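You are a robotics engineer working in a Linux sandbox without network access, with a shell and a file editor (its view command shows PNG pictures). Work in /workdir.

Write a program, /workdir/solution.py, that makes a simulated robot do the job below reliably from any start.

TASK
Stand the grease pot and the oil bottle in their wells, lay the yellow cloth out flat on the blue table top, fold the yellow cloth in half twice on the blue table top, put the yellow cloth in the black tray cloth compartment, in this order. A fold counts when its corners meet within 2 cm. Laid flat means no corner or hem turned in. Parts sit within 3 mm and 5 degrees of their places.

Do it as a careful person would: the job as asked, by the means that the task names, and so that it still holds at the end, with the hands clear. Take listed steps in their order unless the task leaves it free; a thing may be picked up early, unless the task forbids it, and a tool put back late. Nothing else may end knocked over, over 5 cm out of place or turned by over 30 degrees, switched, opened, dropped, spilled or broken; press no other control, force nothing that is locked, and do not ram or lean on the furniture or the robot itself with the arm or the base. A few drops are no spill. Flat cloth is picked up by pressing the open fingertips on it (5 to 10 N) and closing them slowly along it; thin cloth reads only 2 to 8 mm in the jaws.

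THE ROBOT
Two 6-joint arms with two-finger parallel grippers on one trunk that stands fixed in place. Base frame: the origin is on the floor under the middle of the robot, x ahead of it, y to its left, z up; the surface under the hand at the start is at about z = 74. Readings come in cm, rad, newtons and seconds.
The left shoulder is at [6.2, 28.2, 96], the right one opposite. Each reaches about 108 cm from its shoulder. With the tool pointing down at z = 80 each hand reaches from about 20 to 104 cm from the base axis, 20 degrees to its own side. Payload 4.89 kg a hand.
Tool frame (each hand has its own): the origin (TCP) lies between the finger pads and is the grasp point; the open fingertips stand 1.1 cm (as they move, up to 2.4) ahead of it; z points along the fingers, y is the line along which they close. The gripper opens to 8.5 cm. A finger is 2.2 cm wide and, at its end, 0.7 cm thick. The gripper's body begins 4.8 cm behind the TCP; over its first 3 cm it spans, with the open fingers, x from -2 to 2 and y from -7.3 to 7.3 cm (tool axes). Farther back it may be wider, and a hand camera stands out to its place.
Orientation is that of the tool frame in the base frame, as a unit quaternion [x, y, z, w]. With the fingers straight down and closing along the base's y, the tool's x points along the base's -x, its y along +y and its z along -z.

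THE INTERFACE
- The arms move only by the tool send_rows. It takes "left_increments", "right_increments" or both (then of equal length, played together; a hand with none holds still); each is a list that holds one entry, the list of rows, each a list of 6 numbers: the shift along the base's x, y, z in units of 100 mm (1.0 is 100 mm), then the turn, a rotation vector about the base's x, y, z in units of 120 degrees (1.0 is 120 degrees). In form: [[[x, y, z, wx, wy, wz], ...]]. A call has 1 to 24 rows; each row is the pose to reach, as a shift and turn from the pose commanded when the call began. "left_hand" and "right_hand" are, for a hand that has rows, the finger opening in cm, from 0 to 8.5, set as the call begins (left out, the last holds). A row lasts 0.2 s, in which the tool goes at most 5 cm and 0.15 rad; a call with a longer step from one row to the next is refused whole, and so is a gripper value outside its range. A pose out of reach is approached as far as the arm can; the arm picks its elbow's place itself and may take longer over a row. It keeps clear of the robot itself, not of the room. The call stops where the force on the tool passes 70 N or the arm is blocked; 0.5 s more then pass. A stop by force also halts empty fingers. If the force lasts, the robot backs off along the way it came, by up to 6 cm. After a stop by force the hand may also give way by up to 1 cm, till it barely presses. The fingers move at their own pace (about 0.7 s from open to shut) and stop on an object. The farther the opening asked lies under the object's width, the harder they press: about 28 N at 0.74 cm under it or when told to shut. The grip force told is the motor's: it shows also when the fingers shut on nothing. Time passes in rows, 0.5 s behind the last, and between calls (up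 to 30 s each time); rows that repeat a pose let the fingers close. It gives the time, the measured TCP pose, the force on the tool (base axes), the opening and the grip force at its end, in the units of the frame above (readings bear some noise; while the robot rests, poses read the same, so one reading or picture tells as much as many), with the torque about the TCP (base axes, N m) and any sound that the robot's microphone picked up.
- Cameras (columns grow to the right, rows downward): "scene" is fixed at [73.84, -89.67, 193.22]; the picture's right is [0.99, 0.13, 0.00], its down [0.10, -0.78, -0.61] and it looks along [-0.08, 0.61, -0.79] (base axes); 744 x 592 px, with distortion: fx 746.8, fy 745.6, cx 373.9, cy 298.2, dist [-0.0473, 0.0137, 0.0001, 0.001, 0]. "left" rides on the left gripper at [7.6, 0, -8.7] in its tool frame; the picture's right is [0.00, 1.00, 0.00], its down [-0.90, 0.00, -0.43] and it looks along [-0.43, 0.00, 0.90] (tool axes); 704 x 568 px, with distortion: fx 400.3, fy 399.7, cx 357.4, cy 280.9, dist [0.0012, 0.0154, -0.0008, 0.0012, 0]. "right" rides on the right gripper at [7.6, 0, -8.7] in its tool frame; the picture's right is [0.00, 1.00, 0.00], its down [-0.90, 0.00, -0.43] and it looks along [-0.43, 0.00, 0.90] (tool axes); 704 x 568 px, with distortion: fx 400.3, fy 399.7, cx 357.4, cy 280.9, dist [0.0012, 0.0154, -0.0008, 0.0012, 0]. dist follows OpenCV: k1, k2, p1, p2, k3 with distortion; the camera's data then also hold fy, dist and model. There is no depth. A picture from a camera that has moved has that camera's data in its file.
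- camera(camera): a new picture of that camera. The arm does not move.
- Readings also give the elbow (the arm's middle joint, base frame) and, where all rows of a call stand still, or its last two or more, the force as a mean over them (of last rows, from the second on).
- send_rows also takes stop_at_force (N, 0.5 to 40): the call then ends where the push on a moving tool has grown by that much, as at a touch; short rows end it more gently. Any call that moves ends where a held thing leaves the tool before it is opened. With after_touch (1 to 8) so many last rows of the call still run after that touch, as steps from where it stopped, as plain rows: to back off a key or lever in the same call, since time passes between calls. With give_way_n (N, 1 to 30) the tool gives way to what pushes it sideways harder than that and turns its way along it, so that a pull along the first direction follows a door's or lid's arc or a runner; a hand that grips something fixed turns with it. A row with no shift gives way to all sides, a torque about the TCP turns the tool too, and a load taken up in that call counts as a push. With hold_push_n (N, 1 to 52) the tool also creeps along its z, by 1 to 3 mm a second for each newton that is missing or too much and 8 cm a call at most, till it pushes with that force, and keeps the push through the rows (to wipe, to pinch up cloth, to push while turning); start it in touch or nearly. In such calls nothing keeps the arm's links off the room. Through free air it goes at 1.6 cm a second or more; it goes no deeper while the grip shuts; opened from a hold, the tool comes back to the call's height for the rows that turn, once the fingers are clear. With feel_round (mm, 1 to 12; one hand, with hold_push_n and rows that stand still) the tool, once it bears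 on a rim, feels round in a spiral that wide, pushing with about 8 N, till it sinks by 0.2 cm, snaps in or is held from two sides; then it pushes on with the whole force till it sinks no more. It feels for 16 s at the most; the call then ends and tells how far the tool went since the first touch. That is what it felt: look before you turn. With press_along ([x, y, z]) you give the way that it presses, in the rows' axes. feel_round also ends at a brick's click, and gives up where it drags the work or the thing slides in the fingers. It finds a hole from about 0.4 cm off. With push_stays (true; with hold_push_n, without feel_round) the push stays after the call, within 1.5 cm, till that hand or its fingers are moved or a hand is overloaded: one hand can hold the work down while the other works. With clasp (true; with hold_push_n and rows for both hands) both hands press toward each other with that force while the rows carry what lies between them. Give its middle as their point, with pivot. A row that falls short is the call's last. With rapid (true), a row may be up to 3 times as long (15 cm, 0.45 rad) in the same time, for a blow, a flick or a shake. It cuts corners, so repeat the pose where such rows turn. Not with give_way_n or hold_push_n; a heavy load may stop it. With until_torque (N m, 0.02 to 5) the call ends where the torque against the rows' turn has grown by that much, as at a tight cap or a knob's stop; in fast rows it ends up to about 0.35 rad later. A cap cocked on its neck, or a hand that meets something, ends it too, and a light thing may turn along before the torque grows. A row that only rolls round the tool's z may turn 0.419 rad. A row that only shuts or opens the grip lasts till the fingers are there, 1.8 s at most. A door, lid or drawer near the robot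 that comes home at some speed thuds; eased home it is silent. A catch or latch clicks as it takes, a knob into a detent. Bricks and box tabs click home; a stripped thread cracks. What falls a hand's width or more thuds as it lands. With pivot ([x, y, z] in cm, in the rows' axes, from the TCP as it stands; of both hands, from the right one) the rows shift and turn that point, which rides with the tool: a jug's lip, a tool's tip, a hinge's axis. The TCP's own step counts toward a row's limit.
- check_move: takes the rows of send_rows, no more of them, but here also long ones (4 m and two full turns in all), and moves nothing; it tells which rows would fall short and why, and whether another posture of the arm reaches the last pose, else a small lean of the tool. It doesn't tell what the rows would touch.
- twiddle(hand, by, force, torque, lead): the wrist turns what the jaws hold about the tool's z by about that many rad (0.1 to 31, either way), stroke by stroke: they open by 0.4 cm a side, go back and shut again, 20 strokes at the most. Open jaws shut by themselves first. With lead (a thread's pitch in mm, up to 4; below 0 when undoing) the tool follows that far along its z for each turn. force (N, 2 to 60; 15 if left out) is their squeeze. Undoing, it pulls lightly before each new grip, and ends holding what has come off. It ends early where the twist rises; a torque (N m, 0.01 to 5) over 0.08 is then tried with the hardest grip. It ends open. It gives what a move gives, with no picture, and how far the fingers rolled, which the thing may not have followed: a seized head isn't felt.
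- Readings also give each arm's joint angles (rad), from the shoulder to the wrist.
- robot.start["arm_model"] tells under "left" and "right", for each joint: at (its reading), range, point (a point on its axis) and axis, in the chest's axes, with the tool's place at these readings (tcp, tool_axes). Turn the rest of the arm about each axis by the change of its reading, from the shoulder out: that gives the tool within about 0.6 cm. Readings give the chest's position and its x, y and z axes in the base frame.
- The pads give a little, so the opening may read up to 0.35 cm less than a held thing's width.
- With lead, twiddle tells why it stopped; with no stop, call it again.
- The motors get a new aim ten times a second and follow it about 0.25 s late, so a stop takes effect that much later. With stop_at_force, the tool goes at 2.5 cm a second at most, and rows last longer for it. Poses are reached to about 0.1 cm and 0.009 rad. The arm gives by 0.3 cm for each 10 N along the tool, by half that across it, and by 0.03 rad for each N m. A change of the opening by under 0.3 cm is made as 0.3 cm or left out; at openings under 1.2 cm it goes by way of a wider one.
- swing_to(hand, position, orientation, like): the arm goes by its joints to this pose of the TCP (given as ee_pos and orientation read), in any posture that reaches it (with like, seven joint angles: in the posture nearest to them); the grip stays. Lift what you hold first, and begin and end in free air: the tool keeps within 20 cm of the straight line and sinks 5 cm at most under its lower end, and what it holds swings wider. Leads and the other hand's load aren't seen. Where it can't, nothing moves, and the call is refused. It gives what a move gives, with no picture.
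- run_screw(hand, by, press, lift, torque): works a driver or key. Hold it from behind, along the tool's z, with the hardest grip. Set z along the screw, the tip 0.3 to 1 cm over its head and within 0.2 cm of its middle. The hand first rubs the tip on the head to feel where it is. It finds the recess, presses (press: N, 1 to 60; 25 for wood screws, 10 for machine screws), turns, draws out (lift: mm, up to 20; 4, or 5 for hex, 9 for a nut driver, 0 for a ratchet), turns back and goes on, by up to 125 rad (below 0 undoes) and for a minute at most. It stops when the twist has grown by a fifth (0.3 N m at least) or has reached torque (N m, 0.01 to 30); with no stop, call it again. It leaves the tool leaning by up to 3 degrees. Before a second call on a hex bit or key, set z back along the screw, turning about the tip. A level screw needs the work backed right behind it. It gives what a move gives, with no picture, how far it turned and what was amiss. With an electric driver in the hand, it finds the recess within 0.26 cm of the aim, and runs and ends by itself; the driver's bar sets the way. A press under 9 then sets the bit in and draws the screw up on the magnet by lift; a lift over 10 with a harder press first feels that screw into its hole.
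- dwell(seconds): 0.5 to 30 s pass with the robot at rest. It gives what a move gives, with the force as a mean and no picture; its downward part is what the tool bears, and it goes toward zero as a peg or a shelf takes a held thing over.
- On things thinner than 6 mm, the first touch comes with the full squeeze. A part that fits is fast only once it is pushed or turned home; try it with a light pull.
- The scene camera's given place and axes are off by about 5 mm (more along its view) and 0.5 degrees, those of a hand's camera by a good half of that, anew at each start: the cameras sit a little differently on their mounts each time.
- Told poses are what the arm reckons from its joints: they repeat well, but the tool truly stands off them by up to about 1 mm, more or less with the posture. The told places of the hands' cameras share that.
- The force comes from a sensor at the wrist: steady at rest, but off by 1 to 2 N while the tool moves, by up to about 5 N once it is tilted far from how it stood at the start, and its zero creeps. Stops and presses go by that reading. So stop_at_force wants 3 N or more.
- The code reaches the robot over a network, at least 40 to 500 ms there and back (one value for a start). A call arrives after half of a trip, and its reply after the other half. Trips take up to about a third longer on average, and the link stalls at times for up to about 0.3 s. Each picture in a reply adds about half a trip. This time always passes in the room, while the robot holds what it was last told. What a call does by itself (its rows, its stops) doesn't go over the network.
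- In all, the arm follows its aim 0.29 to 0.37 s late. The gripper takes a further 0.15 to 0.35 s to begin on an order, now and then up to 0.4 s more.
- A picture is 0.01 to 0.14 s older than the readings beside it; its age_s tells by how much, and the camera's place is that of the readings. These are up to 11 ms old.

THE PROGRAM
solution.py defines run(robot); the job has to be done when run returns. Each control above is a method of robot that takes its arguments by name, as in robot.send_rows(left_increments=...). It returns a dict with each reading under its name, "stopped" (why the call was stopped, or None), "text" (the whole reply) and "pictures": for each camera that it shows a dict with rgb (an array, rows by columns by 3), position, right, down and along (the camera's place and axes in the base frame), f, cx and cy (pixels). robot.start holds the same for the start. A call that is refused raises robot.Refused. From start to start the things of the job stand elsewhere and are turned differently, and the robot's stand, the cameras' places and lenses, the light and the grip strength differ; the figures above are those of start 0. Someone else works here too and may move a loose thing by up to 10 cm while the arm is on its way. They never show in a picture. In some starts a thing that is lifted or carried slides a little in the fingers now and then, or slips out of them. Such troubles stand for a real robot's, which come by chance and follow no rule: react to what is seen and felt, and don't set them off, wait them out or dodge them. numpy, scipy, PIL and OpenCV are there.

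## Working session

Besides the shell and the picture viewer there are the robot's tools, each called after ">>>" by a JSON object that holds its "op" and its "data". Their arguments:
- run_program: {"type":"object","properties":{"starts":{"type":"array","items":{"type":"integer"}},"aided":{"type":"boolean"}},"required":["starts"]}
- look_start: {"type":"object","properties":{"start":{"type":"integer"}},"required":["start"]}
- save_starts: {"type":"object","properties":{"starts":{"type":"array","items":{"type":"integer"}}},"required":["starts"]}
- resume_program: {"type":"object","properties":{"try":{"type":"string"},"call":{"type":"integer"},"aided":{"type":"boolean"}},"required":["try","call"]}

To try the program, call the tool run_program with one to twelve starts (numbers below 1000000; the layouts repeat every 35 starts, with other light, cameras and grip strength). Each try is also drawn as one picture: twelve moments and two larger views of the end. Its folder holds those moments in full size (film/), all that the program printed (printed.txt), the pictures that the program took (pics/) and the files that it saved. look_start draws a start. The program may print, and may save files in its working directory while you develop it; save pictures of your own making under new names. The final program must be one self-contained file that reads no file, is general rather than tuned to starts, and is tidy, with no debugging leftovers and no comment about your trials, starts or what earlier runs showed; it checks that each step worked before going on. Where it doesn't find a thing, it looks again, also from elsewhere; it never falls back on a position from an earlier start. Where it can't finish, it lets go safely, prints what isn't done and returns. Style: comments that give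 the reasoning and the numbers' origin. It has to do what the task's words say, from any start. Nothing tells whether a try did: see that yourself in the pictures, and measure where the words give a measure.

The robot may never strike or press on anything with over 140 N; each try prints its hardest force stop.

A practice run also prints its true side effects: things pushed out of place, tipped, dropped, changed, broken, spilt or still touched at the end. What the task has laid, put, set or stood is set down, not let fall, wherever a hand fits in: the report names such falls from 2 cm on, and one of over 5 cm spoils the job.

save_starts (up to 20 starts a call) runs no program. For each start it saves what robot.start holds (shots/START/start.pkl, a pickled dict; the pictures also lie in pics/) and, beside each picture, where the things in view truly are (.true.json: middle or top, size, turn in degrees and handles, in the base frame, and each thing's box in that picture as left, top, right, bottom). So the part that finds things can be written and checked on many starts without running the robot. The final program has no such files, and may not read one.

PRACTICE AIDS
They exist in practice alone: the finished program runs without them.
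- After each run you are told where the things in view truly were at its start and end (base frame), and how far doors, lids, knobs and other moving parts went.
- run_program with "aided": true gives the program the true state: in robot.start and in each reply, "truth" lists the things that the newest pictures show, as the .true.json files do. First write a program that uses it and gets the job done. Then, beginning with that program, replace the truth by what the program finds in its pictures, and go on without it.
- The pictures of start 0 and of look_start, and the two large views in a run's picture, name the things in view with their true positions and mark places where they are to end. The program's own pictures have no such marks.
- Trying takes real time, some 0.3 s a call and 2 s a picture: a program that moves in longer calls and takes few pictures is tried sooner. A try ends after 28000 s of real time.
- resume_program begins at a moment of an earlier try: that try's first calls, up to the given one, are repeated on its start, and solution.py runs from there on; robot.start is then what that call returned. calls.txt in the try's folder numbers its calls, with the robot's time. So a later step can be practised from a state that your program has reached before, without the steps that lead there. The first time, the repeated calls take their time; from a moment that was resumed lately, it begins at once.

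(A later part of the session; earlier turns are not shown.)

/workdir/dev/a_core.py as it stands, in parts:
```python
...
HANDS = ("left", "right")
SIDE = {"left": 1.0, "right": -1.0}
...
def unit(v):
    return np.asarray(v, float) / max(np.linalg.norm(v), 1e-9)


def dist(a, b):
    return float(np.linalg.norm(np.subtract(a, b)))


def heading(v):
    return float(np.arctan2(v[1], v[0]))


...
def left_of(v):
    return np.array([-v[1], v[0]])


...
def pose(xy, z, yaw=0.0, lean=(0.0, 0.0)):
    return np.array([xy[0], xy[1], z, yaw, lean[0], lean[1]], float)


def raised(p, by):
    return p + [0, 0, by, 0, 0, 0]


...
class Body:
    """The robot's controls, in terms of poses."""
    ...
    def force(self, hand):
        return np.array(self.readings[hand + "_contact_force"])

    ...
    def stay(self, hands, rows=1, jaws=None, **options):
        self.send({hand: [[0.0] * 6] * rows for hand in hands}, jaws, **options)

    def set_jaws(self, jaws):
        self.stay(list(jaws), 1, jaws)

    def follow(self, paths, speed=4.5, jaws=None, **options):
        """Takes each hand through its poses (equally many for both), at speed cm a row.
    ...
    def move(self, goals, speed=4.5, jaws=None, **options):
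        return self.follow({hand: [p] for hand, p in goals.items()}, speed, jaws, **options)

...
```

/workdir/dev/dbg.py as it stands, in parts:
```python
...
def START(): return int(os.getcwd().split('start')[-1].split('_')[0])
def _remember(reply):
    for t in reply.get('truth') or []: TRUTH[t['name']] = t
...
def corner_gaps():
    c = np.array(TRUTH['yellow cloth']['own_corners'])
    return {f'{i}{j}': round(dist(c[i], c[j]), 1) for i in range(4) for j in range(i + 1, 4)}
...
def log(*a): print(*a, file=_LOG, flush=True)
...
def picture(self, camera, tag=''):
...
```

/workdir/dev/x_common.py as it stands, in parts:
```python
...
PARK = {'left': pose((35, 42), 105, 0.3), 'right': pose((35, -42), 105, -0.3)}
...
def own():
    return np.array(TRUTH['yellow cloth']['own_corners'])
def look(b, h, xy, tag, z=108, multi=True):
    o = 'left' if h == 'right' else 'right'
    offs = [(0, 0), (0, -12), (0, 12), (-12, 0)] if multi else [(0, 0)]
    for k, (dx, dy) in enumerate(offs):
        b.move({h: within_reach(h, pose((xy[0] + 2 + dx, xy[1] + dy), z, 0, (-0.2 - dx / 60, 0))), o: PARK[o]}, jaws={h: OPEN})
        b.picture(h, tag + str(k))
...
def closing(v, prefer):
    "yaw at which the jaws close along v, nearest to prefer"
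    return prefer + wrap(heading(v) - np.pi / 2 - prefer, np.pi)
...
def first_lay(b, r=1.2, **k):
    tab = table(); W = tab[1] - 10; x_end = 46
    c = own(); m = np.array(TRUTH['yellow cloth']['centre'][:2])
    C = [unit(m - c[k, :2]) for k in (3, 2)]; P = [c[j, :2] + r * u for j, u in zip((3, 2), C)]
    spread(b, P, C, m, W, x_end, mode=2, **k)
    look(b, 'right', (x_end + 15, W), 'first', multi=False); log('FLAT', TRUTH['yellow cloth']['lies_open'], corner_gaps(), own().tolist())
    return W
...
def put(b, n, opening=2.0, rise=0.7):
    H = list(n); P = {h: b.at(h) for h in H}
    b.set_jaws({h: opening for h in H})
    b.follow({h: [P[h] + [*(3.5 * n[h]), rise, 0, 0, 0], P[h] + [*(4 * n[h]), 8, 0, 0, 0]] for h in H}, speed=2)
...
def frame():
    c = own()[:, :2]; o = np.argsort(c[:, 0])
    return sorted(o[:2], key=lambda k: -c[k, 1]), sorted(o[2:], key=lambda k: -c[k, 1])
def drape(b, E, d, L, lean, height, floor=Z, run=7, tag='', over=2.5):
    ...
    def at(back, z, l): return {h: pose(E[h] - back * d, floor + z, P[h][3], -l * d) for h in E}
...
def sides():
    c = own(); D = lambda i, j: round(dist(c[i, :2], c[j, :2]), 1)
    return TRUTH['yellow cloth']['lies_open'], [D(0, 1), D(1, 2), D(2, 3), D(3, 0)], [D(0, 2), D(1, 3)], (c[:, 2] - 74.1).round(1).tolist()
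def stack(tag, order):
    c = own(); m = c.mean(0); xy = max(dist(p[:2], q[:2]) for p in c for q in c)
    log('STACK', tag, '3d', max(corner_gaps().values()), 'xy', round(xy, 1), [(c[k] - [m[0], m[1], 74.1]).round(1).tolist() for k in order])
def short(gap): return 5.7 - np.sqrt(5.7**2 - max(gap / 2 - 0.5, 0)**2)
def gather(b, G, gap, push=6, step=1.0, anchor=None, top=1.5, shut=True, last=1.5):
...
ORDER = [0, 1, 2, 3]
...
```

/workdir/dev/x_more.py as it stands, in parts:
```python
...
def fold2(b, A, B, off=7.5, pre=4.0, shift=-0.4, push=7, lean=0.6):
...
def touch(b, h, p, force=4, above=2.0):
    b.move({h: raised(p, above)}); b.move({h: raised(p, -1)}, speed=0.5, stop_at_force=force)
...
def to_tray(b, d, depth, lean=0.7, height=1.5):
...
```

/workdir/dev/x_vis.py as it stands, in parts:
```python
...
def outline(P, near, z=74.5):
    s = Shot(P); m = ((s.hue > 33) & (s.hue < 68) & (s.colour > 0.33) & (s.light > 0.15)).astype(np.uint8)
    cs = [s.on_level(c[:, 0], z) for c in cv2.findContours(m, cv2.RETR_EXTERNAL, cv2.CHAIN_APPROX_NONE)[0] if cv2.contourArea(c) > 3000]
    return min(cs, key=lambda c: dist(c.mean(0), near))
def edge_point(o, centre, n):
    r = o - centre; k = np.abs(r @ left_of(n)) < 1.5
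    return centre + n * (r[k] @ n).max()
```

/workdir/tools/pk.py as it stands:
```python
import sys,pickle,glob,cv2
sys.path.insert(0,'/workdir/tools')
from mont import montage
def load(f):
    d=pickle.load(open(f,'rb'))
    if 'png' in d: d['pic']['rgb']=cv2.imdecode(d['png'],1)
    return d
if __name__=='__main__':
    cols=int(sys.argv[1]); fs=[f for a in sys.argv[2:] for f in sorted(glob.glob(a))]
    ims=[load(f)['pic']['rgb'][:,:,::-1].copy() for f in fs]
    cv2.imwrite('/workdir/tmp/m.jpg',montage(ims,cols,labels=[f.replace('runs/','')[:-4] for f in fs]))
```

```bash
cd /workdir; cat > dev/e16.py <<'EOF'
def fold1(b, W, k=1.0):
    gap, side = 3.5, 4.5
    N, F = frame(); c = own()[:, :2]; ORDER[:] = (N[0], F[0], F[1], N[1])
    M = [(c[a] + c[f]) / 2 for a, f in zip(N, F)]; e0 = unit(M[0] - M[1])
    n1 = unit(sum(c[f] - c[a] for a, f in zip(N, F))); e = unit(e0 + k * (left_of(n1) - e0)); n = -left_of(e)
    mid = c.mean(0); half = dist(*M) / 2 - side
    log('SKEW', k, round(float(n1 @ e0), 3))
    G = {h: pose(mid + SIDE[h] * half * e, Z, closing(n, -SIDE[h] * 1.57)) for h in HANDS}
    gather(b, G, gap, 6, 0)
    drape(b, {h: G[h][:2] + 7 * n for h in HANDS}, n, 15.7 - gap / 2, 0.7, 1.5)
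    put(b, {h: n for h in HANDS}, 1.4)
    look(b, 'right', (58, W), 'fold1', z=98, multi=False)
    c = own(); log('FOLD1', [(c[a] - c[f]).round(1).tolist() for a, f in zip(N, F)])
    c = own()[:, :2]; b.move({'right': PARK['right']})
    return (c[N[0]] + c[F[0]]) / 2, (c[N[1]] + c[F[1]]) / 2
def wedge(b, edge, d, kind, lean=0.85, gap=3.0, depth=3.6, pin_at=6.0):
    pin_gap = 8.0 if kind == 'C' else 5.0; f = left_of(d)
    if kind == 'C': pin_at = 4.0
    P = pose(edge - pin_at * d, Z - short(pin_gap), closing(f, heading(d)), 0.3 * d)
    def G(inside, z, aside=0.0):  # lower finger's outer tip edge
        r = gap / 2 + 0.7; s = short(gap)
        return pose(edge + aside * f - (inside + r * np.cos(lean) + s * np.sin(lean)) * d, z + r * np.sin(lean) - s * np.cos(lean), closing(d, 0), -lean * d)
    b.move({'right': raised(P, 12), 'left': G(-4, Z + 8)}, jaws={'right': pin_gap, 'left': gap})
    touch(b, 'right', P, 4, 3.0)
    if kind == 'C':
        b.stay(['right'], 2, hold_push_n=6); b.stay(['right'], 2, {'right': 7.0}, hold_push_n=6); b.stay(['right'], 2, {'right': 6.0}, hold_push_n=6, push_stays=True)
    else: b.stay(['right'], 2, hold_push_n=4, push_stays=True)
    touch(b, 'left', G(-2, Z), 3, 1.0); z = b.at('left')[2] - G(-2, 0)[2]; log('WEDGE z', round(z, 2), b.force('left'), b.force('right'))
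    z += 0.05
    b.move({'left': G(-2, z)}); b.picture('left', 'before')
    if kind == 'A':
        n = 12; path = [G(-0.7 + (depth + 0.7) * i / n, z, 0.9 * (-1)**i * (0 < i < n)) for i in range(n + 1)]
    elif kind == 'B':
        path = [G(0.6, z), G(1.6, z + 2.0), G(depth, z + 0.2)]
    elif kind == 'C':
        path = [G(depth - 0.6, z)]; depth -= 0.6
    else:
        n = 8; path = [G(0.4, z), G(1.2, z + 1.8)] + [G(1.2 + (depth - 1.2) * i / n, z + 1.8 - 1.6 * i / n, 0.9 * (-1)**i * (i < n)) for i in range(1, n + 1)]
    b.follow({'left': path}, speed=0.5)
    b.picture('left', 'wedged'); stack('wedged', ORDER)
    b.set_jaws({'left': 1.5}); b.set_jaws({'left': 0}); log('WEDGED', kind, b.gap('left'), b.readings['left_grasp_force'])
    b.move({'right': raised(b.at('right'), 8)}); b.picture('right', 'regrip'); b.move({'right': PARK['right']})
    return depth
def main(robot):
    b = Body(robot); _remember(robot.start); v = (START() // 35) % 12; h = 'left'
    W = first_lay(b, r=1.2, lean=0, height=0.6, press=True); log('LAID', sides())
    if TRUTH['yellow cloth']['lies_open'] < 0.9: return
    A, B = fold1(b, W, [0.5, 0.75, 1.0][v % 3])
    d, f = fold2(b, A, B, off=7.5, push=7, shift=-0.3)
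    if max(corner_gaps().values()) > 5: return
    o = outline(b.picture('left', 'packet'), (60, -10), 75)
    mid = (o.min(0) + o.max(0)) / 2; edge = edge_point(o, mid, d)
    depth = wedge(b, edge, d, 'ABCD'[v // 3]); to_tray(b, d, depth)
EOF
cat dev/a_core.py dev/dbg.py dev/x_common.py dev/x_vis.py dev/x_more.py dev/e16.py > solution.py; python3 tools/mock.py 8 | tail -3; cat tools/st.py tools/grid.py
```

```text
mock ok
import sys,glob,re,ast,numpy as np
run=sys.argv[1]
for d in sorted(glob.glob(f'/workdir/runs/{run}*'),key=lambda d:int(d.split('start')[-1].split('_')[0])):
    print('==',d.split('start')[-1])
    for l in open(d+'/log.txt'):
        l=re.sub(r'np.float64\(([^)]*)\)',r'\1',l.strip('\n'))
        if l.startswith('STACK'):
            w=l.split(); a=np.array(ast.literal_eval(l[l.index('[['):]))
            ax=2 if 'hang' in w[1] else 1
            f=lambda v:' '.join(f'{x:4.1f}' for x in v-v.mean())
            print(f'  {w[1]:7s} {w[3]:>4s} along {f(a[:,ax])} | x {f(a[:,0])}'+(f' | z {np.ptp(a[:,2]):.1f}' if 'hang' not in w[1] else ''))
        elif l.startswith(tuple(sys.argv[2:])): print(' ',l[:150])
"grid.py RUN tag... : six starts a row"
import sys,glob,cv2,numpy as np
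sys.path.insert(0,'/workdir/tools')
from pk import *
ds=sorted(glob.glob(f'/workdir/runs/{sys.argv[1]}*'),key=lambda d:int(d.split('start')[-1].split('_')[0]))
ims=[];lab=[]
for half in (ds[:6],ds[6:]):
  if not half: continue
  for t in sys.argv[2:]:
    near=t.startswith('+'); full=t.startswith('='); t=t.lstrip('+=')
    for k in range(6):
        d=half[k] if k<len(half) else 'none'
        f=sorted(glob.glob(f'{d}/p*{t}.pkl'))
        im=load(f[-1])['pic']['rgb'][:,:,::-1].copy() if f else np.zeros((568,704,3),np.uint8)
        ims.append(im if full else im[100:500,130:580] if near else im[60:460,130:580]); lab.append(d.split('start')[-1]+' '+t)
cv2.imwrite('/workdir/tmp/m.jpg',montage(ims,6,w=260,labels=lab))
```

>>> {"op": "run_program", "data": {"starts": [8,43,78,113,148,183,218,253,288,323,358,393], "aided": true}}

```text
start 8: the program ran to its end; ended at 171 s after 91 calls; force stops 0; side effects: none; picture: runs/022_start8/film.png
truly, at the start (base frame, cm): grease pot middle [80.8, 28.7, 76.7], turned -154.0 degrees; oil bottle middle [78.1, 16.1, 78.2], turned 113.0 degrees; yellow cloth middle [65.0, -6.3, 76.1], its own corners [[70.3, -15.7, 75.8], [66.1, -4.8, 74.1], [67.4, 5.9, 74.5], [52.6, -9.9, 74.1]], 25% lying open; blue table top top [64.8, -1.3, 74.0], turned 90.0 degrees; black tray cloth compartment top [52.0, 22.2, 74.4], turned 90.0 degrees; brown carton right bottom flap middle [38.3, 75.0, 74.5], turned to -0.0 degrees (shut 90.0, open 0.0); brown carton back bottom flap middle [37.9, 78.0, 75.1], turned to 0.0 degrees (shut 90.0, open 0.0); red tape gun middle [50.2, 54.4, 76.9], turned 10.0 degrees; brown carton back wall middle [46.8, 78.0, 75.1], turned to 178.0 degrees (shut 90.0, open 0.0); brown carton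 back top flap middle [55.7, 78.0, 75.1], turned to 0.0 degrees (shut 90.0, open 0.0); order label middle [69.3, 72.0, 81.5], turned -90.0 degrees; brown carton front bottom flap middle [37.9, 94.0, 74.2], turned to 0.0 degrees (shut 90.0, open 0.0); brown carton left bottom flap middle [38.3, 97.0, 74.8], turned to 0.0 degrees (shut 90.0, open 0.0); copper choke middle [66.5, -48.5, 75.8], turned -90.0 degrees; copper choke middle [59.5, -48.5, 75.8], turned -90.0 degrees; thumb nut middle [74.0, -48.5, 76.3], turned -90.0 degrees
truly, at the end (base frame, cm): grease pot middle [80.8, 28.7, 76.7], turned -154.0 degrees; oil bottle middle [78.1, 16.1, 78.2], turned 113.0 degrees; yellow cloth middle [52.0, 22.6, 75.1], its own corners [[43.7, 15.2, 74.6], [44.4, 16.1, 74.7], [44.0, 16.8, 74.5], [43.7, 17.5, 74.8]], 24% lying open; blue table top top [64.8, -1.3, 74.0], turned 90.0 degrees; black tray cloth compartment top [52.1, 22.2, 74.4], turned 90.0 degrees; black tray middle [48.8, 22.2, 75.5], turned -90.0 degrees; copper choke middle [59.5, -48.5, 75.8], turned -90.0 degrees; red tape gun middle [50.2, 54.4, 76.9], turned 10.0 degrees; brush clip middle [59.5, -54.7, 75.5], turned -90.0 degrees; motor bearing middle [59.5, -61.0, 75.3], turned -90.0 degrees
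truly, parts that move: brown carton right bottom flap turns from 90 (shut) to 0 (open) degrees: -0 at the start, -0 to -0 on the way, -0 at the end; brown carton back bottom flap turns from 90 (shut) to 0 (open) degrees: 0 at the start, 0 to 0 on the way, 0 at the end; brown carton back wall turns from 90 (shut) to 0 (open) degrees: 178 at the start, 178 to 178 on the way, 178 at the end; brown carton back top flap turns from 90 (shut) to 0 (open) degrees: 0 at the start, 0 to 0 on the way, 0 at the end; brown carton front bottom flap turns from 90 (shut) to 0 (open) degrees: 0 at the start, 0 to 0 on the way, 0 at the end; brown carton left bottom flap turns from 90 (shut) to 0 (open) degrees: 0 at the start, 0 to 0 on the way, 0 at the end

start 43: the program ran to its end; ended at 175 s after 91 calls; force stops 0; side effects: none; picture: runs/022_start43/film.png
truly, at the start (base frame, cm): grease pot middle [80.8, 28.7, 76.7], turned -154.0 degrees; oil bottle middle [78.1, 16.1, 78.2], turned 113.0 degrees; yellow cloth middle [65.0, -6.3, 76.1], its own corners [[70.3, -15.7, 75.8], [66.1, -4.8, 74.1], [67.4, 5.9, 74.5], [52.6, -9.9, 74.1]], 25% lying open; blue table top top [64.8, -1.3, 74.0], turned 90.0 degrees; black tray cloth compartment top [52.0, 22.2, 74.4], turned 90.0 degrees; black tray middle [48.8, 22.2, 75.5], turned -90.0 degrees; red tape gun middle [50.2, 54.4, 76.9], turned 10.0 degrees
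truly, at the end (base frame, cm): grease pot middle [80.8, 28.7, 76.7], turned -154.0 degrees; oil bottle middle [78.1, 16.1, 78.2], turned 113.0 degrees; yellow cloth middle [51.7, 23.7, 75.6], its own corners [[44.6, 17.5, 75.2], [46.0, 15.6, 74.5], [47.7, 18.9, 74.9], [44.9, 18.7, 75.8]], 24% lying open; blue table top top [64.8, -1.3, 74.0], turned 90.0 degrees; black tray cloth compartment top [52.1, 22.2, 74.4], turned 90.0 degrees; black tray middle [48.8, 22.2, 75.5], turned -90.0 degrees; red tape gun middle [50.2, 54.4, 76.9], turned 10.0 degrees; copper choke middle [59.5, -48.5, 75.8], turned -90.0 degrees; brush clip middle [59.5, -54.7, 75.5], turned -90.0 degrees; motor bearing middle [59.5, -61.0, 75.3], turned -90.0 degrees

start 78: the program ran to its end; ended at 174 s after 92 calls; force stops 0; side effects: none; picture: runs/022_start78/film.png
truly, at the start (base frame, cm): grease pot middle [80.8, 28.7, 76.7], turned -154.0 degrees; oil bottle middle [78.1, 16.1, 78.2], turned 113.0 degrees; yellow cloth middle [65.0, -6.2, 76.1], its own corners [[70.4, -15.7, 75.8], [66.1, -4.8, 74.1], [67.4, 5.9, 74.5], [52.6, -9.9, 74.1]], 25% lying open; blue table top top [64.8, -1.3, 74.0], turned 90.0 degrees; black tray cloth compartment top [52.0, 22.2, 74.4], turned 90.0 degrees; black tray middle [48.8, 22.2, 75.5], turned -90.0 degrees; red tape gun middle [50.2, 54.4, 76.9], turned 10.0 degrees
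truly, at the end (base frame, cm): grease pot middle [80.8, 28.7, 76.7], turned -154.0 degrees; oil bottle middle [78.1, 16.1, 78.2], turned 113.0 degrees; yellow cloth middle [52.4, 24.0, 75.5], its own corners [[44.7, 16.3, 74.5], [46.0, 17.6, 74.7], [45.4, 18.6, 74.5], [44.1, 18.1, 74.5]], 23% lying open; blue table top top [64.8, -1.3, 74.0], turned 90.0 degrees; black tray cloth compartment top [52.0, 22.2, 74.4], turned 90.0 degrees; black tray middle [48.8, 22.2, 75.5], turned -90.0 degrees; copper choke middle [59.5, -48.5, 75.8], turned -90.0 degrees; red tape gun middle [50.2, 54.4, 76.9], turned 10.0 degrees; brush clip middle [59.5, -54.7, 75.5], turned -90.0 degrees; motor bearing middle [59.5, -61.0, 75.3], turned -90.0 degrees

start 113: the program ran to its end; ended at 191 s after 90 calls; force stops 0; side effects: none; picture: runs/022_start113/film.png
truly, at the start (base frame, cm): grease pot middle [80.8, 28.7, 76.7], turned -154.0 degrees; oil bottle middle [78.1, 16.1, 78.2], turned 113.0 degrees; yellow cloth middle [65.0, -6.3, 76.1], its own corners [[70.3, -15.7, 75.8], [66.1, -4.8, 74.1], [67.4, 5.9, 74.5], [52.6, -9.9, 74.1]], 25% lying open; blue table top top [64.8, -1.3, 74.0], turned 90.0 degrees; black tray cloth compartment top [52.0, 22.2, 74.4], turned 90.0 degrees; red tape gun middle [50.2, 54.4, 76.9], turned 10.0 degrees; black tray middle [48.8, 22.2, 75.5], turned -90.0 degrees; order label middle [69.3, 72.0, 81.5], turned -90.0 degrees; copper choke middle [59.5, -48.5, 75.8], turned -90.0 degrees
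truly, at the end (base frame, cm): grease pot middle [80.8, 28.7, 76.7], turned -154.0 degrees; oil bottle middle [78.1, 16.1, 78.2], turned 113.0 degrees; yellow cloth middle [52.1, 15.7, 76.1], its own corners [[55.6, 1.8, 74.2], [56.0, 2.7, 74.1], [45.7, 16.4, 74.5], [44.3, 14.7, 74.5]], 29% lying open; blue table top top [64.8, -1.3, 74.0], turned 90.0 degrees; black tray cloth compartment top [52.1, 22.2, 74.4], turned 90.0 degrees; black tray middle [48.8, 22.2, 75.5], turned -90.0 degrees; red tape gun middle [50.2, 54.4, 76.9], turned 10.0 degrees; copper choke middle [59.5, -48.5, 75.8], turned -90.0 degrees; brush clip middle [59.5, -54.7, 75.5], turned -90.0 degrees; motor bearing middle [59.5, -61.0, 75.3], turned -90.0 degrees
truly, parts that move: brown carton right top flap turns from 90 (shut) to 0 (open) degrees: -0 at the start, -0 to -0 on the way, -0 at the end; brown carton right wall turns from 90 (shut) to 0 (open) degrees: 2 at the start, 2 to 2 on the way, 2 at the end

start 148: the program ran to its end; ended at 164 s after 90 calls; force stops 0; side effects: none; picture: runs/022_start148/film.png
truly, at the start (base frame, cm): grease pot middle [80.8, 28.7, 76.7], turned -154.0 degrees; oil bottle middle [78.1, 16.1, 78.2], turned 113.0 degrees; yellow cloth middle [65.0, -6.3, 76.1], its own corners [[70.3, -15.7, 75.8], [66.1, -4.8, 74.1], [67.4, 5.9, 74.5], [52.6, -9.9, 74.1]], 25% lying open; blue table top top [64.8, -1.3, 74.0], turned 90.0 degrees; black tray cloth compartment top [52.0, 22.2, 74.4], turned 90.0 degrees; black tray middle [48.8, 22.2, 75.5], turned -90.0 degrees; red tape gun middle [50.2, 54.4, 76.9], turned 10.0 degrees
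truly, at the end (base frame, cm): grease pot middle [80.8, 28.7, 76.7], turned -154.0 degrees; oil bottle middle [78.1, 16.1, 78.2], turned 113.0 degrees; yellow cloth middle [53.1, 16.0, 75.9], its own corners [[58.7, 2.9, 74.1], [59.0, 3.7, 74.1], [43.9, 12.9, 74.5], [43.1, 13.9, 74.5]], 33% lying open; blue table top top [64.8, -1.3, 74.0], turned 90.0 degrees; black tray cloth compartment top [52.1, 22.2, 74.4], turned 90.0 degrees; black tray middle [48.8, 22.2, 75.5], turned -90.0 degrees; copper choke middle [59.5, -48.5, 75.8], turned -90.0 degrees; red tape gun middle [50.2, 54.4, 76.9], turned 10.0 degrees; brush clip middle [59.5, -54.7, 75.5], turned -90.0 degrees; motor bearing middle [59.5, -61.0, 75.3], turned -90.0 degrees

start 183: the program ran to its end; ended at 175 s after 90 calls; force stops 0; side effects: none; picture: runs/022_start183/film.png
truly, at the start (base frame, cm): grease pot middle [80.8, 28.7, 76.7], turned -154.0 degrees; oil bottle middle [78.1, 16.1, 78.2], turned 113.0 degrees; yellow cloth middle [65.0, -6.3, 76.1], its own corners [[70.3, -15.7, 75.8], [66.1, -4.8, 74.1], [67.4, 5.9, 74.5], [52.6, -9.9, 74.1]], 25% lying open; blue table top top [64.8, -1.3, 74.0], turned 90.0 degrees; black tray cloth compartment top [52.0, 22.2, 74.4], turned 90.0 degrees; black tray middle [48.8, 22.2, 75.5], turned -90.0 degrees; red tape gun middle [50.2, 54.4, 76.9], turned 10.0 degrees; copper choke middle [59.5, -48.5, 75.8], turned -90.0 degrees
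truly, at the end (base frame, cm): grease pot middle [80.8, 28.7, 76.7], turned -154.0 degrees; oil bottle middle [78.1, 16.1, 78.2], turned 113.0 degrees; yellow cloth middle [49.9, 16.1, 76.1], its own corners [[46.2, 4.3, 74.1], [47.7, 4.6, 74.2], [46.1, 15.5, 74.5], [40.2, 17.3, 77.0]], 29% lying open; blue table top top [64.8, -1.3, 74.0], turned 90.0 degrees; black tray cloth compartment top [52.1, 22.2, 74.4], turned 90.0 degrees; black tray middle [48.8, 22.2, 75.5], turned -90.0 degrees; copper choke middle [59.5, -48.5, 75.8], turned -90.0 degrees; red tape gun middle [50.2, 54.4, 76.9], turned 10.0 degrees; brush clip middle [59.5, -54.7, 75.5], turned -90.0 degrees; motor bearing middle [59.5, -61.0, 75.3], turned -90.0 degrees

start 218: the program ran to its end; ended at 171 s after 92 calls; force stops 0; side effects: none; picture: runs/022_start218/film.png
truly, at the start (base frame, cm): grease pot middle [80.8, 28.7, 76.7], turned -154.0 degrees; oil bottle middle [78.1, 16.1, 78.2], turned 113.0 degrees; yellow cloth middle [65.0, -6.3, 76.1], its own corners [[70.3, -15.7, 75.8], [66.1, -4.8, 74.1], [67.4, 5.9, 74.5], [52.6, -9.9, 74.1]], 25% lying open; blue table top top [64.8, -1.3, 74.0], turned 90.0 degrees; black tray cloth compartment top [52.0, 22.2, 74.4], turned 90.0 degrees; red tape gun middle [50.2, 54.4, 76.9], turned 10.0 degrees; copper choke middle [66.5, -48.5, 75.8], turned -90.0 degrees; copper choke middle [59.5, -48.5, 75.8], turned -90.0 degrees; thumb nut middle [74.0, -48.5, 76.3], turned -90.0 degrees; order label middle [69.3, 72.0, 81.5], turned -90.0 degrees; black tray middle [48.8, 22.2, 75.5], turned -90.0 degrees; motor brush middle [66.5, -54.7, 75.7], turned -90.0 degrees; thumb nut middle [74.0, -54.5,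 76.3], turned -90.0 degrees; brush clip middle [59.5, -54.7, 75.5], turned -90.0 degrees; label feeder middle [71.9, 72.0, 77.7], turned -90.0 degrees
truly, at the end (base frame, cm): grease pot middle [80.8, 28.7, 76.7], turned -154.0 degrees; oil bottle middle [78.1, 16.1, 78.2], turned 113.0 degrees; yellow cloth middle [52.7, 24.3, 75.8], its own corners [[47.2, 15.4, 74.5], [47.6, 17.8, 75.1], [47.5, 18.6, 74.5], [44.8, 19.2, 74.5]], 22% lying open; blue table top top [64.8, -1.3, 74.0], turned 90.0 degrees; black tray cloth compartment top [52.1, 22.5, 74.4], turned 90.0 degrees; black tray middle [48.8, 22.4, 75.5], turned -90.0 degrees; red tape gun middle [50.2, 54.4, 76.9], turned 10.0 degrees; copper choke middle [59.5, -48.5, 75.8], turned -90.0 degrees; brush clip middle [59.5, -54.7, 75.5], turned -90.0 degrees; motor bearing middle [59.5, -61.0, 75.3], turned -90.0 degrees

start 253: the program ran to its end; ended at 189 s after 92 calls; force stops 0; side effects: none; picture: runs/022_start253/film.png
truly, at the start (base frame, cm): grease pot middle [80.8, 28.7, 76.7], turned -154.0 degrees; oil bottle middle [78.1, 16.1, 78.2], turned 113.0 degrees; yellow cloth middle [65.0, -6.3, 76.1], its own corners [[70.3, -15.7, 75.8], [66.1, -4.8, 74.1], [67.4, 5.9, 74.5], [52.6, -9.9, 74.1]], 25% lying open; blue table top top [64.8, -1.3, 74.0], turned 90.0 degrees; black tray cloth compartment top [52.0, 22.2, 74.4], turned 90.0 degrees; red tape gun middle [50.2, 54.4, 76.9], turned 10.0 degrees; black tray middle [48.8, 22.2, 75.5], turned -90.0 degrees; order label middle [69.3, 72.0, 81.5], turned -90.0 degrees; label feeder middle [71.9, 72.0, 77.7], turned -90.0 degrees; copper choke middle [59.5, -48.5, 75.8], turned -90.0 degrees
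truly, at the end (base frame, cm): grease pot middle [80.8, 28.7, 76.7], turned -154.0 degrees; oil bottle middle [78.1, 16.1, 78.2], turned 113.0 degrees; yellow cloth middle [52.4, 22.8, 75.5], its own corners [[45.8, 15.9, 74.5], [46.5, 15.7, 74.9], [43.9, 18.3, 74.5], [44.8, 17.6, 74.7]], 23% lying open; blue table top top [64.8, -1.3, 74.0], turned 90.0 degrees; black tray cloth compartment top [52.1, 22.5, 74.4], turned 90.0 degrees; black tray middle [48.8, 22.5, 75.5], turned -90.0 degrees; copper choke middle [59.5, -48.5, 75.8], turned -90.0 degrees; red tape gun middle [50.2, 54.4, 76.9], turned 10.0 degrees; brush clip middle [59.5, -54.7, 75.5], turned -90.0 degrees; motor bearing middle [59.5, -61.0, 75.3], turned -90.0 degrees

start 288: the program ran to its end; ended at 182 s after 92 calls; force stops 0; side effects: none; picture: runs/022_start288/film.png
truly, at the start (base frame, cm): grease pot middle [80.8, 28.7, 76.7], turned -154.0 degrees; oil bottle middle [78.1, 16.1, 78.2], turned 113.0 degrees; yellow cloth middle [65.0, -6.2, 76.1], its own corners [[70.4, -15.7, 75.8], [66.1, -4.8, 74.1], [67.4, 5.9, 74.5], [52.6, -9.9, 74.1]], 25% lying open; blue table top top [64.8, -1.3, 74.0], turned 90.0 degrees; black tray cloth compartment top [52.0, 22.2, 74.4], turned 90.0 degrees; black tray middle [48.8, 22.2, 75.5], turned -90.0 degrees; red tape gun middle [50.2, 54.4, 76.9], turned 10.0 degrees
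truly, at the end (base frame, cm): grease pot middle [80.8, 28.7, 76.7], turned -154.0 degrees; oil bottle middle [78.1, 16.1, 78.2], turned 113.0 degrees; yellow cloth middle [52.7, 24.5, 75.3], its own corners [[45.0, 15.8, 74.5], [45.4, 18.5, 74.7], [45.6, 19.4, 74.5], [44.1, 19.6, 74.5]], 25% lying open; blue table top top [64.8, -1.3, 74.0], turned 90.0 degrees; black tray cloth compartment top [52.1, 22.6, 74.4], turned 90.0 degrees; black tray middle [48.8, 22.5, 75.5], turned -90.0 degrees; copper choke middle [59.5, -48.5, 75.8], turned -90.0 degrees; red tape gun middle [50.2, 54.4, 76.9], turned 10.0 degrees; brush clip middle [59.5, -54.7, 75.5], turned -90.0 degrees; motor bearing middle [59.5, -61.0, 75.3], turned -90.0 degrees
truly, parts that move: brown carton right wall turns from 90 (shut) to 0 (open) degrees: 2 at the start, 2 to 2 on the way, 2 at the end

start 323: the program ran to its end; ended at 193 s after 91 calls; force stops 0; side effects: none; picture: runs/022_start323/film.png
truly, at the start (base frame, cm): grease pot middle [80.8, 28.7, 76.7], turned -154.0 degrees; oil bottle middle [78.1, 16.1, 78.2], turned 113.0 degrees; yellow cloth middle [65.0, -6.2, 76.1], its own corners [[70.4, -15.7, 75.8], [66.1, -4.8, 74.1], [67.4, 5.9, 74.5], [52.6, -9.9, 74.1]], 25% lying open; blue table top top [64.8, -1.3, 74.0], turned 90.0 degrees; black tray cloth compartment top [52.0, 22.2, 74.4], turned 90.0 degrees; black tray middle [48.8, 22.2, 75.5], turned -90.0 degrees; red tape gun middle [50.2, 54.4, 76.9], turned 10.0 degrees; copper choke middle [66.5, -48.5, 75.8], turned -90.0 degrees; copper choke middle [59.5, -48.5, 75.8], turned -90.0 degrees; thumb nut middle [74.0, -48.5, 76.3], turned -90.0 degrees
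truly, at the end (base frame, cm): grease pot middle [80.8, 28.7, 76.7], turned -154.0 degrees; oil bottle middle [78.1, 16.1, 78.2], turned 113.0 degrees; yellow cloth middle [60.2, -11.9, 74.5], its own corners [[52.0, -19.9, 74.1], [52.9, -18.6, 74.3], [52.2, -17.9, 74.2], [53.7, -18.6, 74.6]], 26% lying open; blue table top top [64.8, -1.3, 74.0], turned 90.0 degrees; black tray cloth compartment top [52.0, 22.2, 74.4], turned 90.0 degrees; black tray middle [48.8, 22.2, 75.5], turned -90.0 degrees; copper choke middle [59.5, -48.5, 75.8], turned -90.0 degrees; red tape gun middle [50.2, 54.4, 76.9], turned 10.0 degrees; brush clip middle [59.5, -54.7, 75.5], turned -90.0 degrees; motor bearing middle [59.5, -61.0, 75.3], turned -90.0 degrees

start 358: the program ran to its end; ended at 190 s after 91 calls; force stops 0; side effects: none; picture: runs/022_start358/film.png
truly, at the start (base frame, cm): grease pot middle [80.8, 28.7, 76.7], turned -154.0 degrees; oil bottle middle [78.1, 16.1, 78.2], turned 113.0 degrees; yellow cloth middle [65.0, -6.2, 76.1], its own corners [[70.4, -15.7, 75.8], [66.1, -4.8, 74.1], [67.4, 5.9, 74.5], [52.6, -9.9, 74.1]], 25% lying open; blue table top top [64.8, -1.3, 74.0], turned 90.0 degrees; black tray cloth compartment top [52.0, 22.2, 74.4], turned 90.0 degrees; black tray middle [48.8, 22.2, 75.5], turned -90.0 degrees; red tape gun middle [50.2, 54.4, 76.9], turned 10.0 degrees
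truly, at the end (base frame, cm): grease pot middle [80.8, 28.7, 76.7], turned -154.0 degrees; oil bottle middle [78.1, 16.1, 78.2], turned 113.0 degrees; yellow cloth middle [51.3, 15.7, 76.1], its own corners [[53.7, 2.5, 74.1], [54.7, 3.1, 74.4], [49.3, 15.7, 74.5], [43.9, 14.4, 75.6]], 26% lying open; blue table top top [64.8, -1.3, 74.0], turned 90.0 degrees; black tray cloth compartment top [52.0, 22.2, 74.4], turned 90.0 degrees; black tray middle [48.8, 22.2, 75.5], turned -90.0 degrees; copper choke middle [59.5, -48.5, 75.8], turned -90.0 degrees; red tape gun middle [50.2, 54.4, 76.9], turned 10.0 degrees; brush clip middle [59.5, -54.7, 75.5], turned -90.0 degrees; motor bearing middle [59.5, -61.0, 75.3], turned -90.0 degrees

start 393: the program ran to its end; ended at 182 s after 91 calls; force stops 0; side effects: none; picture: runs/022_start393/film.png
truly, at the start (base frame, cm): grease pot middle [80.8, 28.7, 76.7], turned -154.0 degrees; oil bottle middle [78.1, 16.1, 78.2], turned 113.0 degrees; yellow cloth middle [65.0, -6.3, 76.1], its own corners [[70.3, -15.7, 75.8], [66.1, -4.8, 74.1], [67.4, 5.9, 74.5], [52.6, -9.9, 74.1]], 25% lying open; blue table top top [64.8, -1.3, 74.0], turned 90.0 degrees; black tray cloth compartment top [52.0, 22.2, 74.4], turned 90.0 degrees; red tape gun middle [50.2, 54.4, 76.9], turned 10.0 degrees; black tray middle [48.8, 22.2, 75.5], turned -90.0 degrees; order label middle [69.3, 72.0, 81.5], turned -90.0 degrees; copper choke middle [59.5, -48.5, 75.8], turned -90.0 degrees
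truly, at the end (base frame, cm): grease pot middle [80.8, 28.7, 76.7], turned -154.0 degrees; oil bottle middle [78.1, 16.1, 78.2], turned 113.0 degrees; yellow cloth middle [59.9, -11.1, 74.5], its own corners [[51.9, -19.2, 74.1], [52.7, -18.3, 74.2], [52.2, -17.6, 74.2], [53.0, -17.9, 74.7]], 27% lying open; blue table top top [64.8, -1.3, 74.0], turned 90.0 degrees; black tray cloth compartment top [52.1, 22.2, 74.4], turned 90.0 degrees; black tray middle [48.8, 22.2, 75.5], turned -90.0 degrees; red tape gun middle [50.2, 54.4, 76.9], turned 10.0 degrees; copper choke middle [59.5, -48.5, 75.8], turned -90.0 degrees; brush clip middle [59.5, -54.7, 75.5], turned -90.0 degrees; motor bearing middle [59.5, -61.0, 75.3], turned -90.0 degrees
```

```bash
cd /workdir; python3 tools/st.py 022 SKEW FOLD1 'STACK fold2' WEDGED 'STACK end' | cut -c1-150; python3 tools/grid.py 022 before wedged regrip end
```

```text
== 8
  SKEW 0.5 -0.048
  FOLD1 [[-0.1, 0.5, 0.4], [-0.1, 1.1, 0.1]]
  fold2    2.6 along  1.1  0.1 -1.4  0.2 | x -0.5  0.2 -0.0  0.4 | z 0.5
  wedged   2.6 along  1.1  0.1 -1.4  0.2 | x -0.6  0.2 -0.1  0.4 | z 0.5
  WEDGED A 0.48 27.6
  hang3    3.2 along  0.4 -0.4 -1.3  1.2 | x -0.3  0.5 -0.0 -0.1
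  down     2.3 along  0.4 -0.3 -1.2  1.1 | x  0.0  0.4 -0.2 -0.2 | z 0.3
  end      2.3 along  0.4 -0.3 -1.2  1.1 | x  0.0  0.4 -0.2 -0.2 | z 0.3
== 43
  SKEW 0.75 -0.075
  FOLD1 [[-0.7, 4.8, 0.1], [0.6, 0.4, 0.2]]
  fold2    3.2 along  0.3 -1.8  0.4  1.2 | x -0.6  0.1 -0.3  0.9 | z 0.6
  wedged   3.3 along  0.2 -1.8  0.4  1.3 | x -0.6 -0.0 -0.3  0.9 | z 0.7
  WEDGED A 0.48 23.4
  hang3    5.6 along -0.5 -2.0  0.5  2.0 | x  1.6 -0.4 -0.7 -0.4
  down     3.6 along  1.2 -2.1 -0.2  1.1 | x  1.8  0.1 -1.2 -0.8 | z 1.3
  end      3.7 along  1.2 -2.1 -0.2  1.0 | x  1.9  0.2 -1.2 -0.9 | z 1.3
== 78
  SKEW 1.0 -0.059
  FOLD1 [[-0.2, 0.7, 0.5], [-0.1, 0.8, 0.0]]
  fold2    1.8 along  0.5  0.0 -1.2  0.6 | x -0.3  0.6 -0.0 -0.3 | z 0.3
  wedged   1.8 along  0.5  0.0 -1.2  0.6 | x -0.3  0.6 -0.0 -0.3 | z 0.3
  WEDGED A 0.36 9.9
  hang3    2.5 along  0.3 -0.0 -1.0  0.8 | x -0.0  0.5  0.2 -0.6
  down     2.4 along  1.1  0.1 -1.3  0.2 | x  0.0  1.0  0.0 -1.0 | z 0.2
  end      2.4 along  0.9 -0.1 -1.3  0.4 | x  0.4  1.0 -0.3 -0.9 | z 0.2
== 113
  SKEW 0.5 -0.07
  FOLD1 [[0.1, 0.7, 0.5], [0.4, 1.2, 0.2]]
  fold2    3.1 along  1.5  0.4 -1.5 -0.4 | x -0.8 -0.1  0.0  0.8 | z 0.2
  wedged   3.2 along  1.6  0.4 -1.5 -0.4 | x -0.8 -0.1  0.0  0.8 | z 0.2
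  WEDGED B 0.18 22.6
  hang3   24.5 along  2.4 -2.2 -2.3  2.0 | x -4.0  4.2  3.7 -3.8
  down    17.6 along  7.5 -6.2 -7.1  5.8 | x -4.7  5.6  5.2 -6.1 | z 0.4
  end     17.6 along  7.5 -6.2 -7.1  5.8 | x -4.7  5.6  5.2 -6.1 | z 0.4
== 148
  SKEW 0.75 -0.07
  FOLD1 [[-0.1, 0.5, 0.4], [0.5, 1.0, 0.2]]
  fold2    3.1 along  1.4  0.3 -1.4 -0.4 | x -1.0 -0.2  0.3  0.8 | z 0.3
  wedged   3.1 along  1.4  0.3 -1.4 -0.4 | x -1.0 -0.2  0.3  0.8 | z 0.3
  WEDGED B 0.2 23.7
  hang3   17.7 along  0.9 -1.8 -1.8  2.8 | x -5.9  6.4  6.1 -6.6
  down    19.1 along  4.5 -4.6 -5.5  5.5 | x -7.3  7.8  7.5 -8.1 | z 0.5
  end     19.1 along  4.5 -4.6 -5.5  5.5 | x -7.3  7.8  7.5 -8.1 | z 0.4
== 183
  SKEW 1.0 -0.063
  FOLD1 [[-0.2, 0.4, 0.6], [-0.1, 1.0, 0.0]]
  fold2    1.8 along  0.8 -0.1 -1.0  0.3 | x -0.5  0.5 -0.2  0.2 | z 0.5
  wedged   1.8 along  0.8 -0.1 -1.0  0.3 | x -0.5  0.4 -0.2  0.2 | z 0.5
  WEDGED B 0.16 31.7
  hang3   17.7 along  1.4 -1.5 -1.5  1.8 | x  1.2  1.8  0.2 -3.3
  down    15.0 along  5.1 -5.8 -6.1  6.9 | x  1.0  2.6  1.2 -4.9 | z 2.9
  end     15.0 along  5.1 -5.8 -6.1  6.9 | x  1.1  2.7  1.1 -4.8 | z 2.9
== 218
  SKEW 0.5 -0.052
  FOLD1 [[-0.1, 0.8, 0.4], [-0.1, 1.2, 0.1]]
  fold2    2.0 along  0.4  0.2 -1.2  0.5 | x -0.5  0.8  0.1 -0.4 | z 1.0
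  wedged   2.0 along  0.4  0.2 -1.2  0.6 | x -0.5  0.9 -0.1 -0.4 | z 1.0
  WEDGED C 0.32 43.4
  hang3    3.1 along  0.3 -0.7 -1.1  1.5 | x -0.6  1.0  0.5 -0.8
  down     3.3 along  1.1  0.3 -1.7  0.4 | x  0.1  0.6  0.9 -1.6 | z 1.0
  end      4.5 along  0.9  0.1 -2.3  1.4 | x  0.7  0.8  0.4 -2.0 | z 0.6
== 253
  SKEW 0.75 -0.044
  FOLD1 [[-1.8, -0.3, 0.0], [-0.2, 0.8, 0.0]]
  fold2    3.6 along  2.0 -0.7 -1.2 -0.0 | x -1.4  1.0 -0.0  0.5 | z 0.3
  wedged   3.8 along  2.0 -0.9 -1.2  0.0 | x -1.4  1.0 -0.0  0.4 | z 0.2
  WEDGED C 0.32 38.2
  hang3    4.9 along  1.2 -0.9 -1.0  0.7 | x -1.0  0.8 -0.3  0.4
  down     3.7 along  1.4 -1.2 -1.1  0.8 | x -1.3  1.3  0.5 -0.4 | z 0.3
  end      3.7 along  1.4 -1.2 -1.0  0.7 | x -1.3  1.2  0.6 -0.5 | z 0.4
== 288
  SKEW 1.0 -0.045
  FOLD1 [[-0.3, 0.5, 0.5], [-0.1, 0.9, 0.0]]
  fold2    2.8 along  1.2  0.2 -1.5  0.0 | x -0.8  0.2 -0.0  0.6 | z 0.5
  wedged   2.8 along  1.3  0.3 -1.5 -0.0 | x -0.6  0.3 -0.2  0.5 | z 0.5
  WEDGED C 0.56 4.5
  hang3    3.7 along -0.7  0.4 -1.1  1.3 | x  0.3  0.1 -0.2 -0.4
  down     3.9 along  1.4  0.3 -2.5  0.7 | x  0.5  0.3  0.1 -0.9 | z 0.2
  end      3.9 along  1.1  0.2 -2.5  1.3 | x  0.6  0.4 -0.0 -0.9 | z 0.2
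== 323
  SKEW 0.5 -0.066
  FOLD1 [[-0.1, 0.8, 0.4], [0.4, 1.2, 0.2]]
  fold2    2.1 along  0.8  0.1 -1.1  0.1 | x -0.5  0.2 -0.7  1.0 | z 0.5
  wedged   2.2 along  0.9  0.1 -1.1  0.1 | x -0.5  0.2 -0.7  1.0 | z 0.5
  WEDGED D 0.0 33.8
  hang3    2.2 along -0.1  0.0 -0.2  0.3 | x -0.5  0.2 -0.7  1.0
  down     2.2 along  0.9  0.1 -1.1  0.1 | x -0.5  0.2 -0.7  1.0 | z 0.5
  end      2.2 along  0.9  0.1 -1.1  0.1 | x -0.5  0.2 -0.7  1.0 | z 0.5
== 358
  SKEW 0.75 -0.07
  FOLD1 [[-0.5, 0.3, 0.4], [0.5, 1.0, 0.2]]
  fold2    1.8 along  0.7 -0.4 -1.0  0.6 | x -0.5  0.9 -0.1 -0.4 | z 0.5
  wedged   1.8 along  0.7 -0.4 -1.0  0.6 | x -0.5  0.9 -0.1 -0.4 | z 0.5
  WEDGED D 0.16 25.5
  hang3   19.3 along  1.2 -1.3 -1.6  1.8 | x -0.7  2.9  2.0 -4.2
  down    15.6 along  6.8 -5.8 -6.4  5.5 | x -1.1  4.2  3.3 -6.5 | z 1.5
  end     15.7 along  6.8 -5.8 -6.4  5.5 | x -1.1  4.3  3.3 -6.5 | z 1.5
== 393
  SKEW 1.0 -0.048
  FOLD1 [[-0.1, 0.5, 0.5], [-0.1, 1.1, 0.1]]
  fold2    1.9 along  0.6 -0.1 -0.9  0.4 | x -0.3  0.2 -0.6  0.6 | z 0.6
  wedged   1.9 along  0.6 -0.1 -0.9  0.4 | x -0.3  0.2 -0.6  0.6 | z 0.6
  WEDGED D 0.0 44.2
  hang3    1.8 along -0.1 -0.1 -0.2  0.4 | x -0.2  0.2 -0.6  0.5
  down     1.8 along  0.6 -0.1 -0.9  0.4 | x -0.2  0.2 -0.6  0.5 | z 0.6
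  end      1.8 along  0.6 -0.1 -0.9  0.4 | x -0.2  0.2 -0.6  0.5 | z 0.6
```

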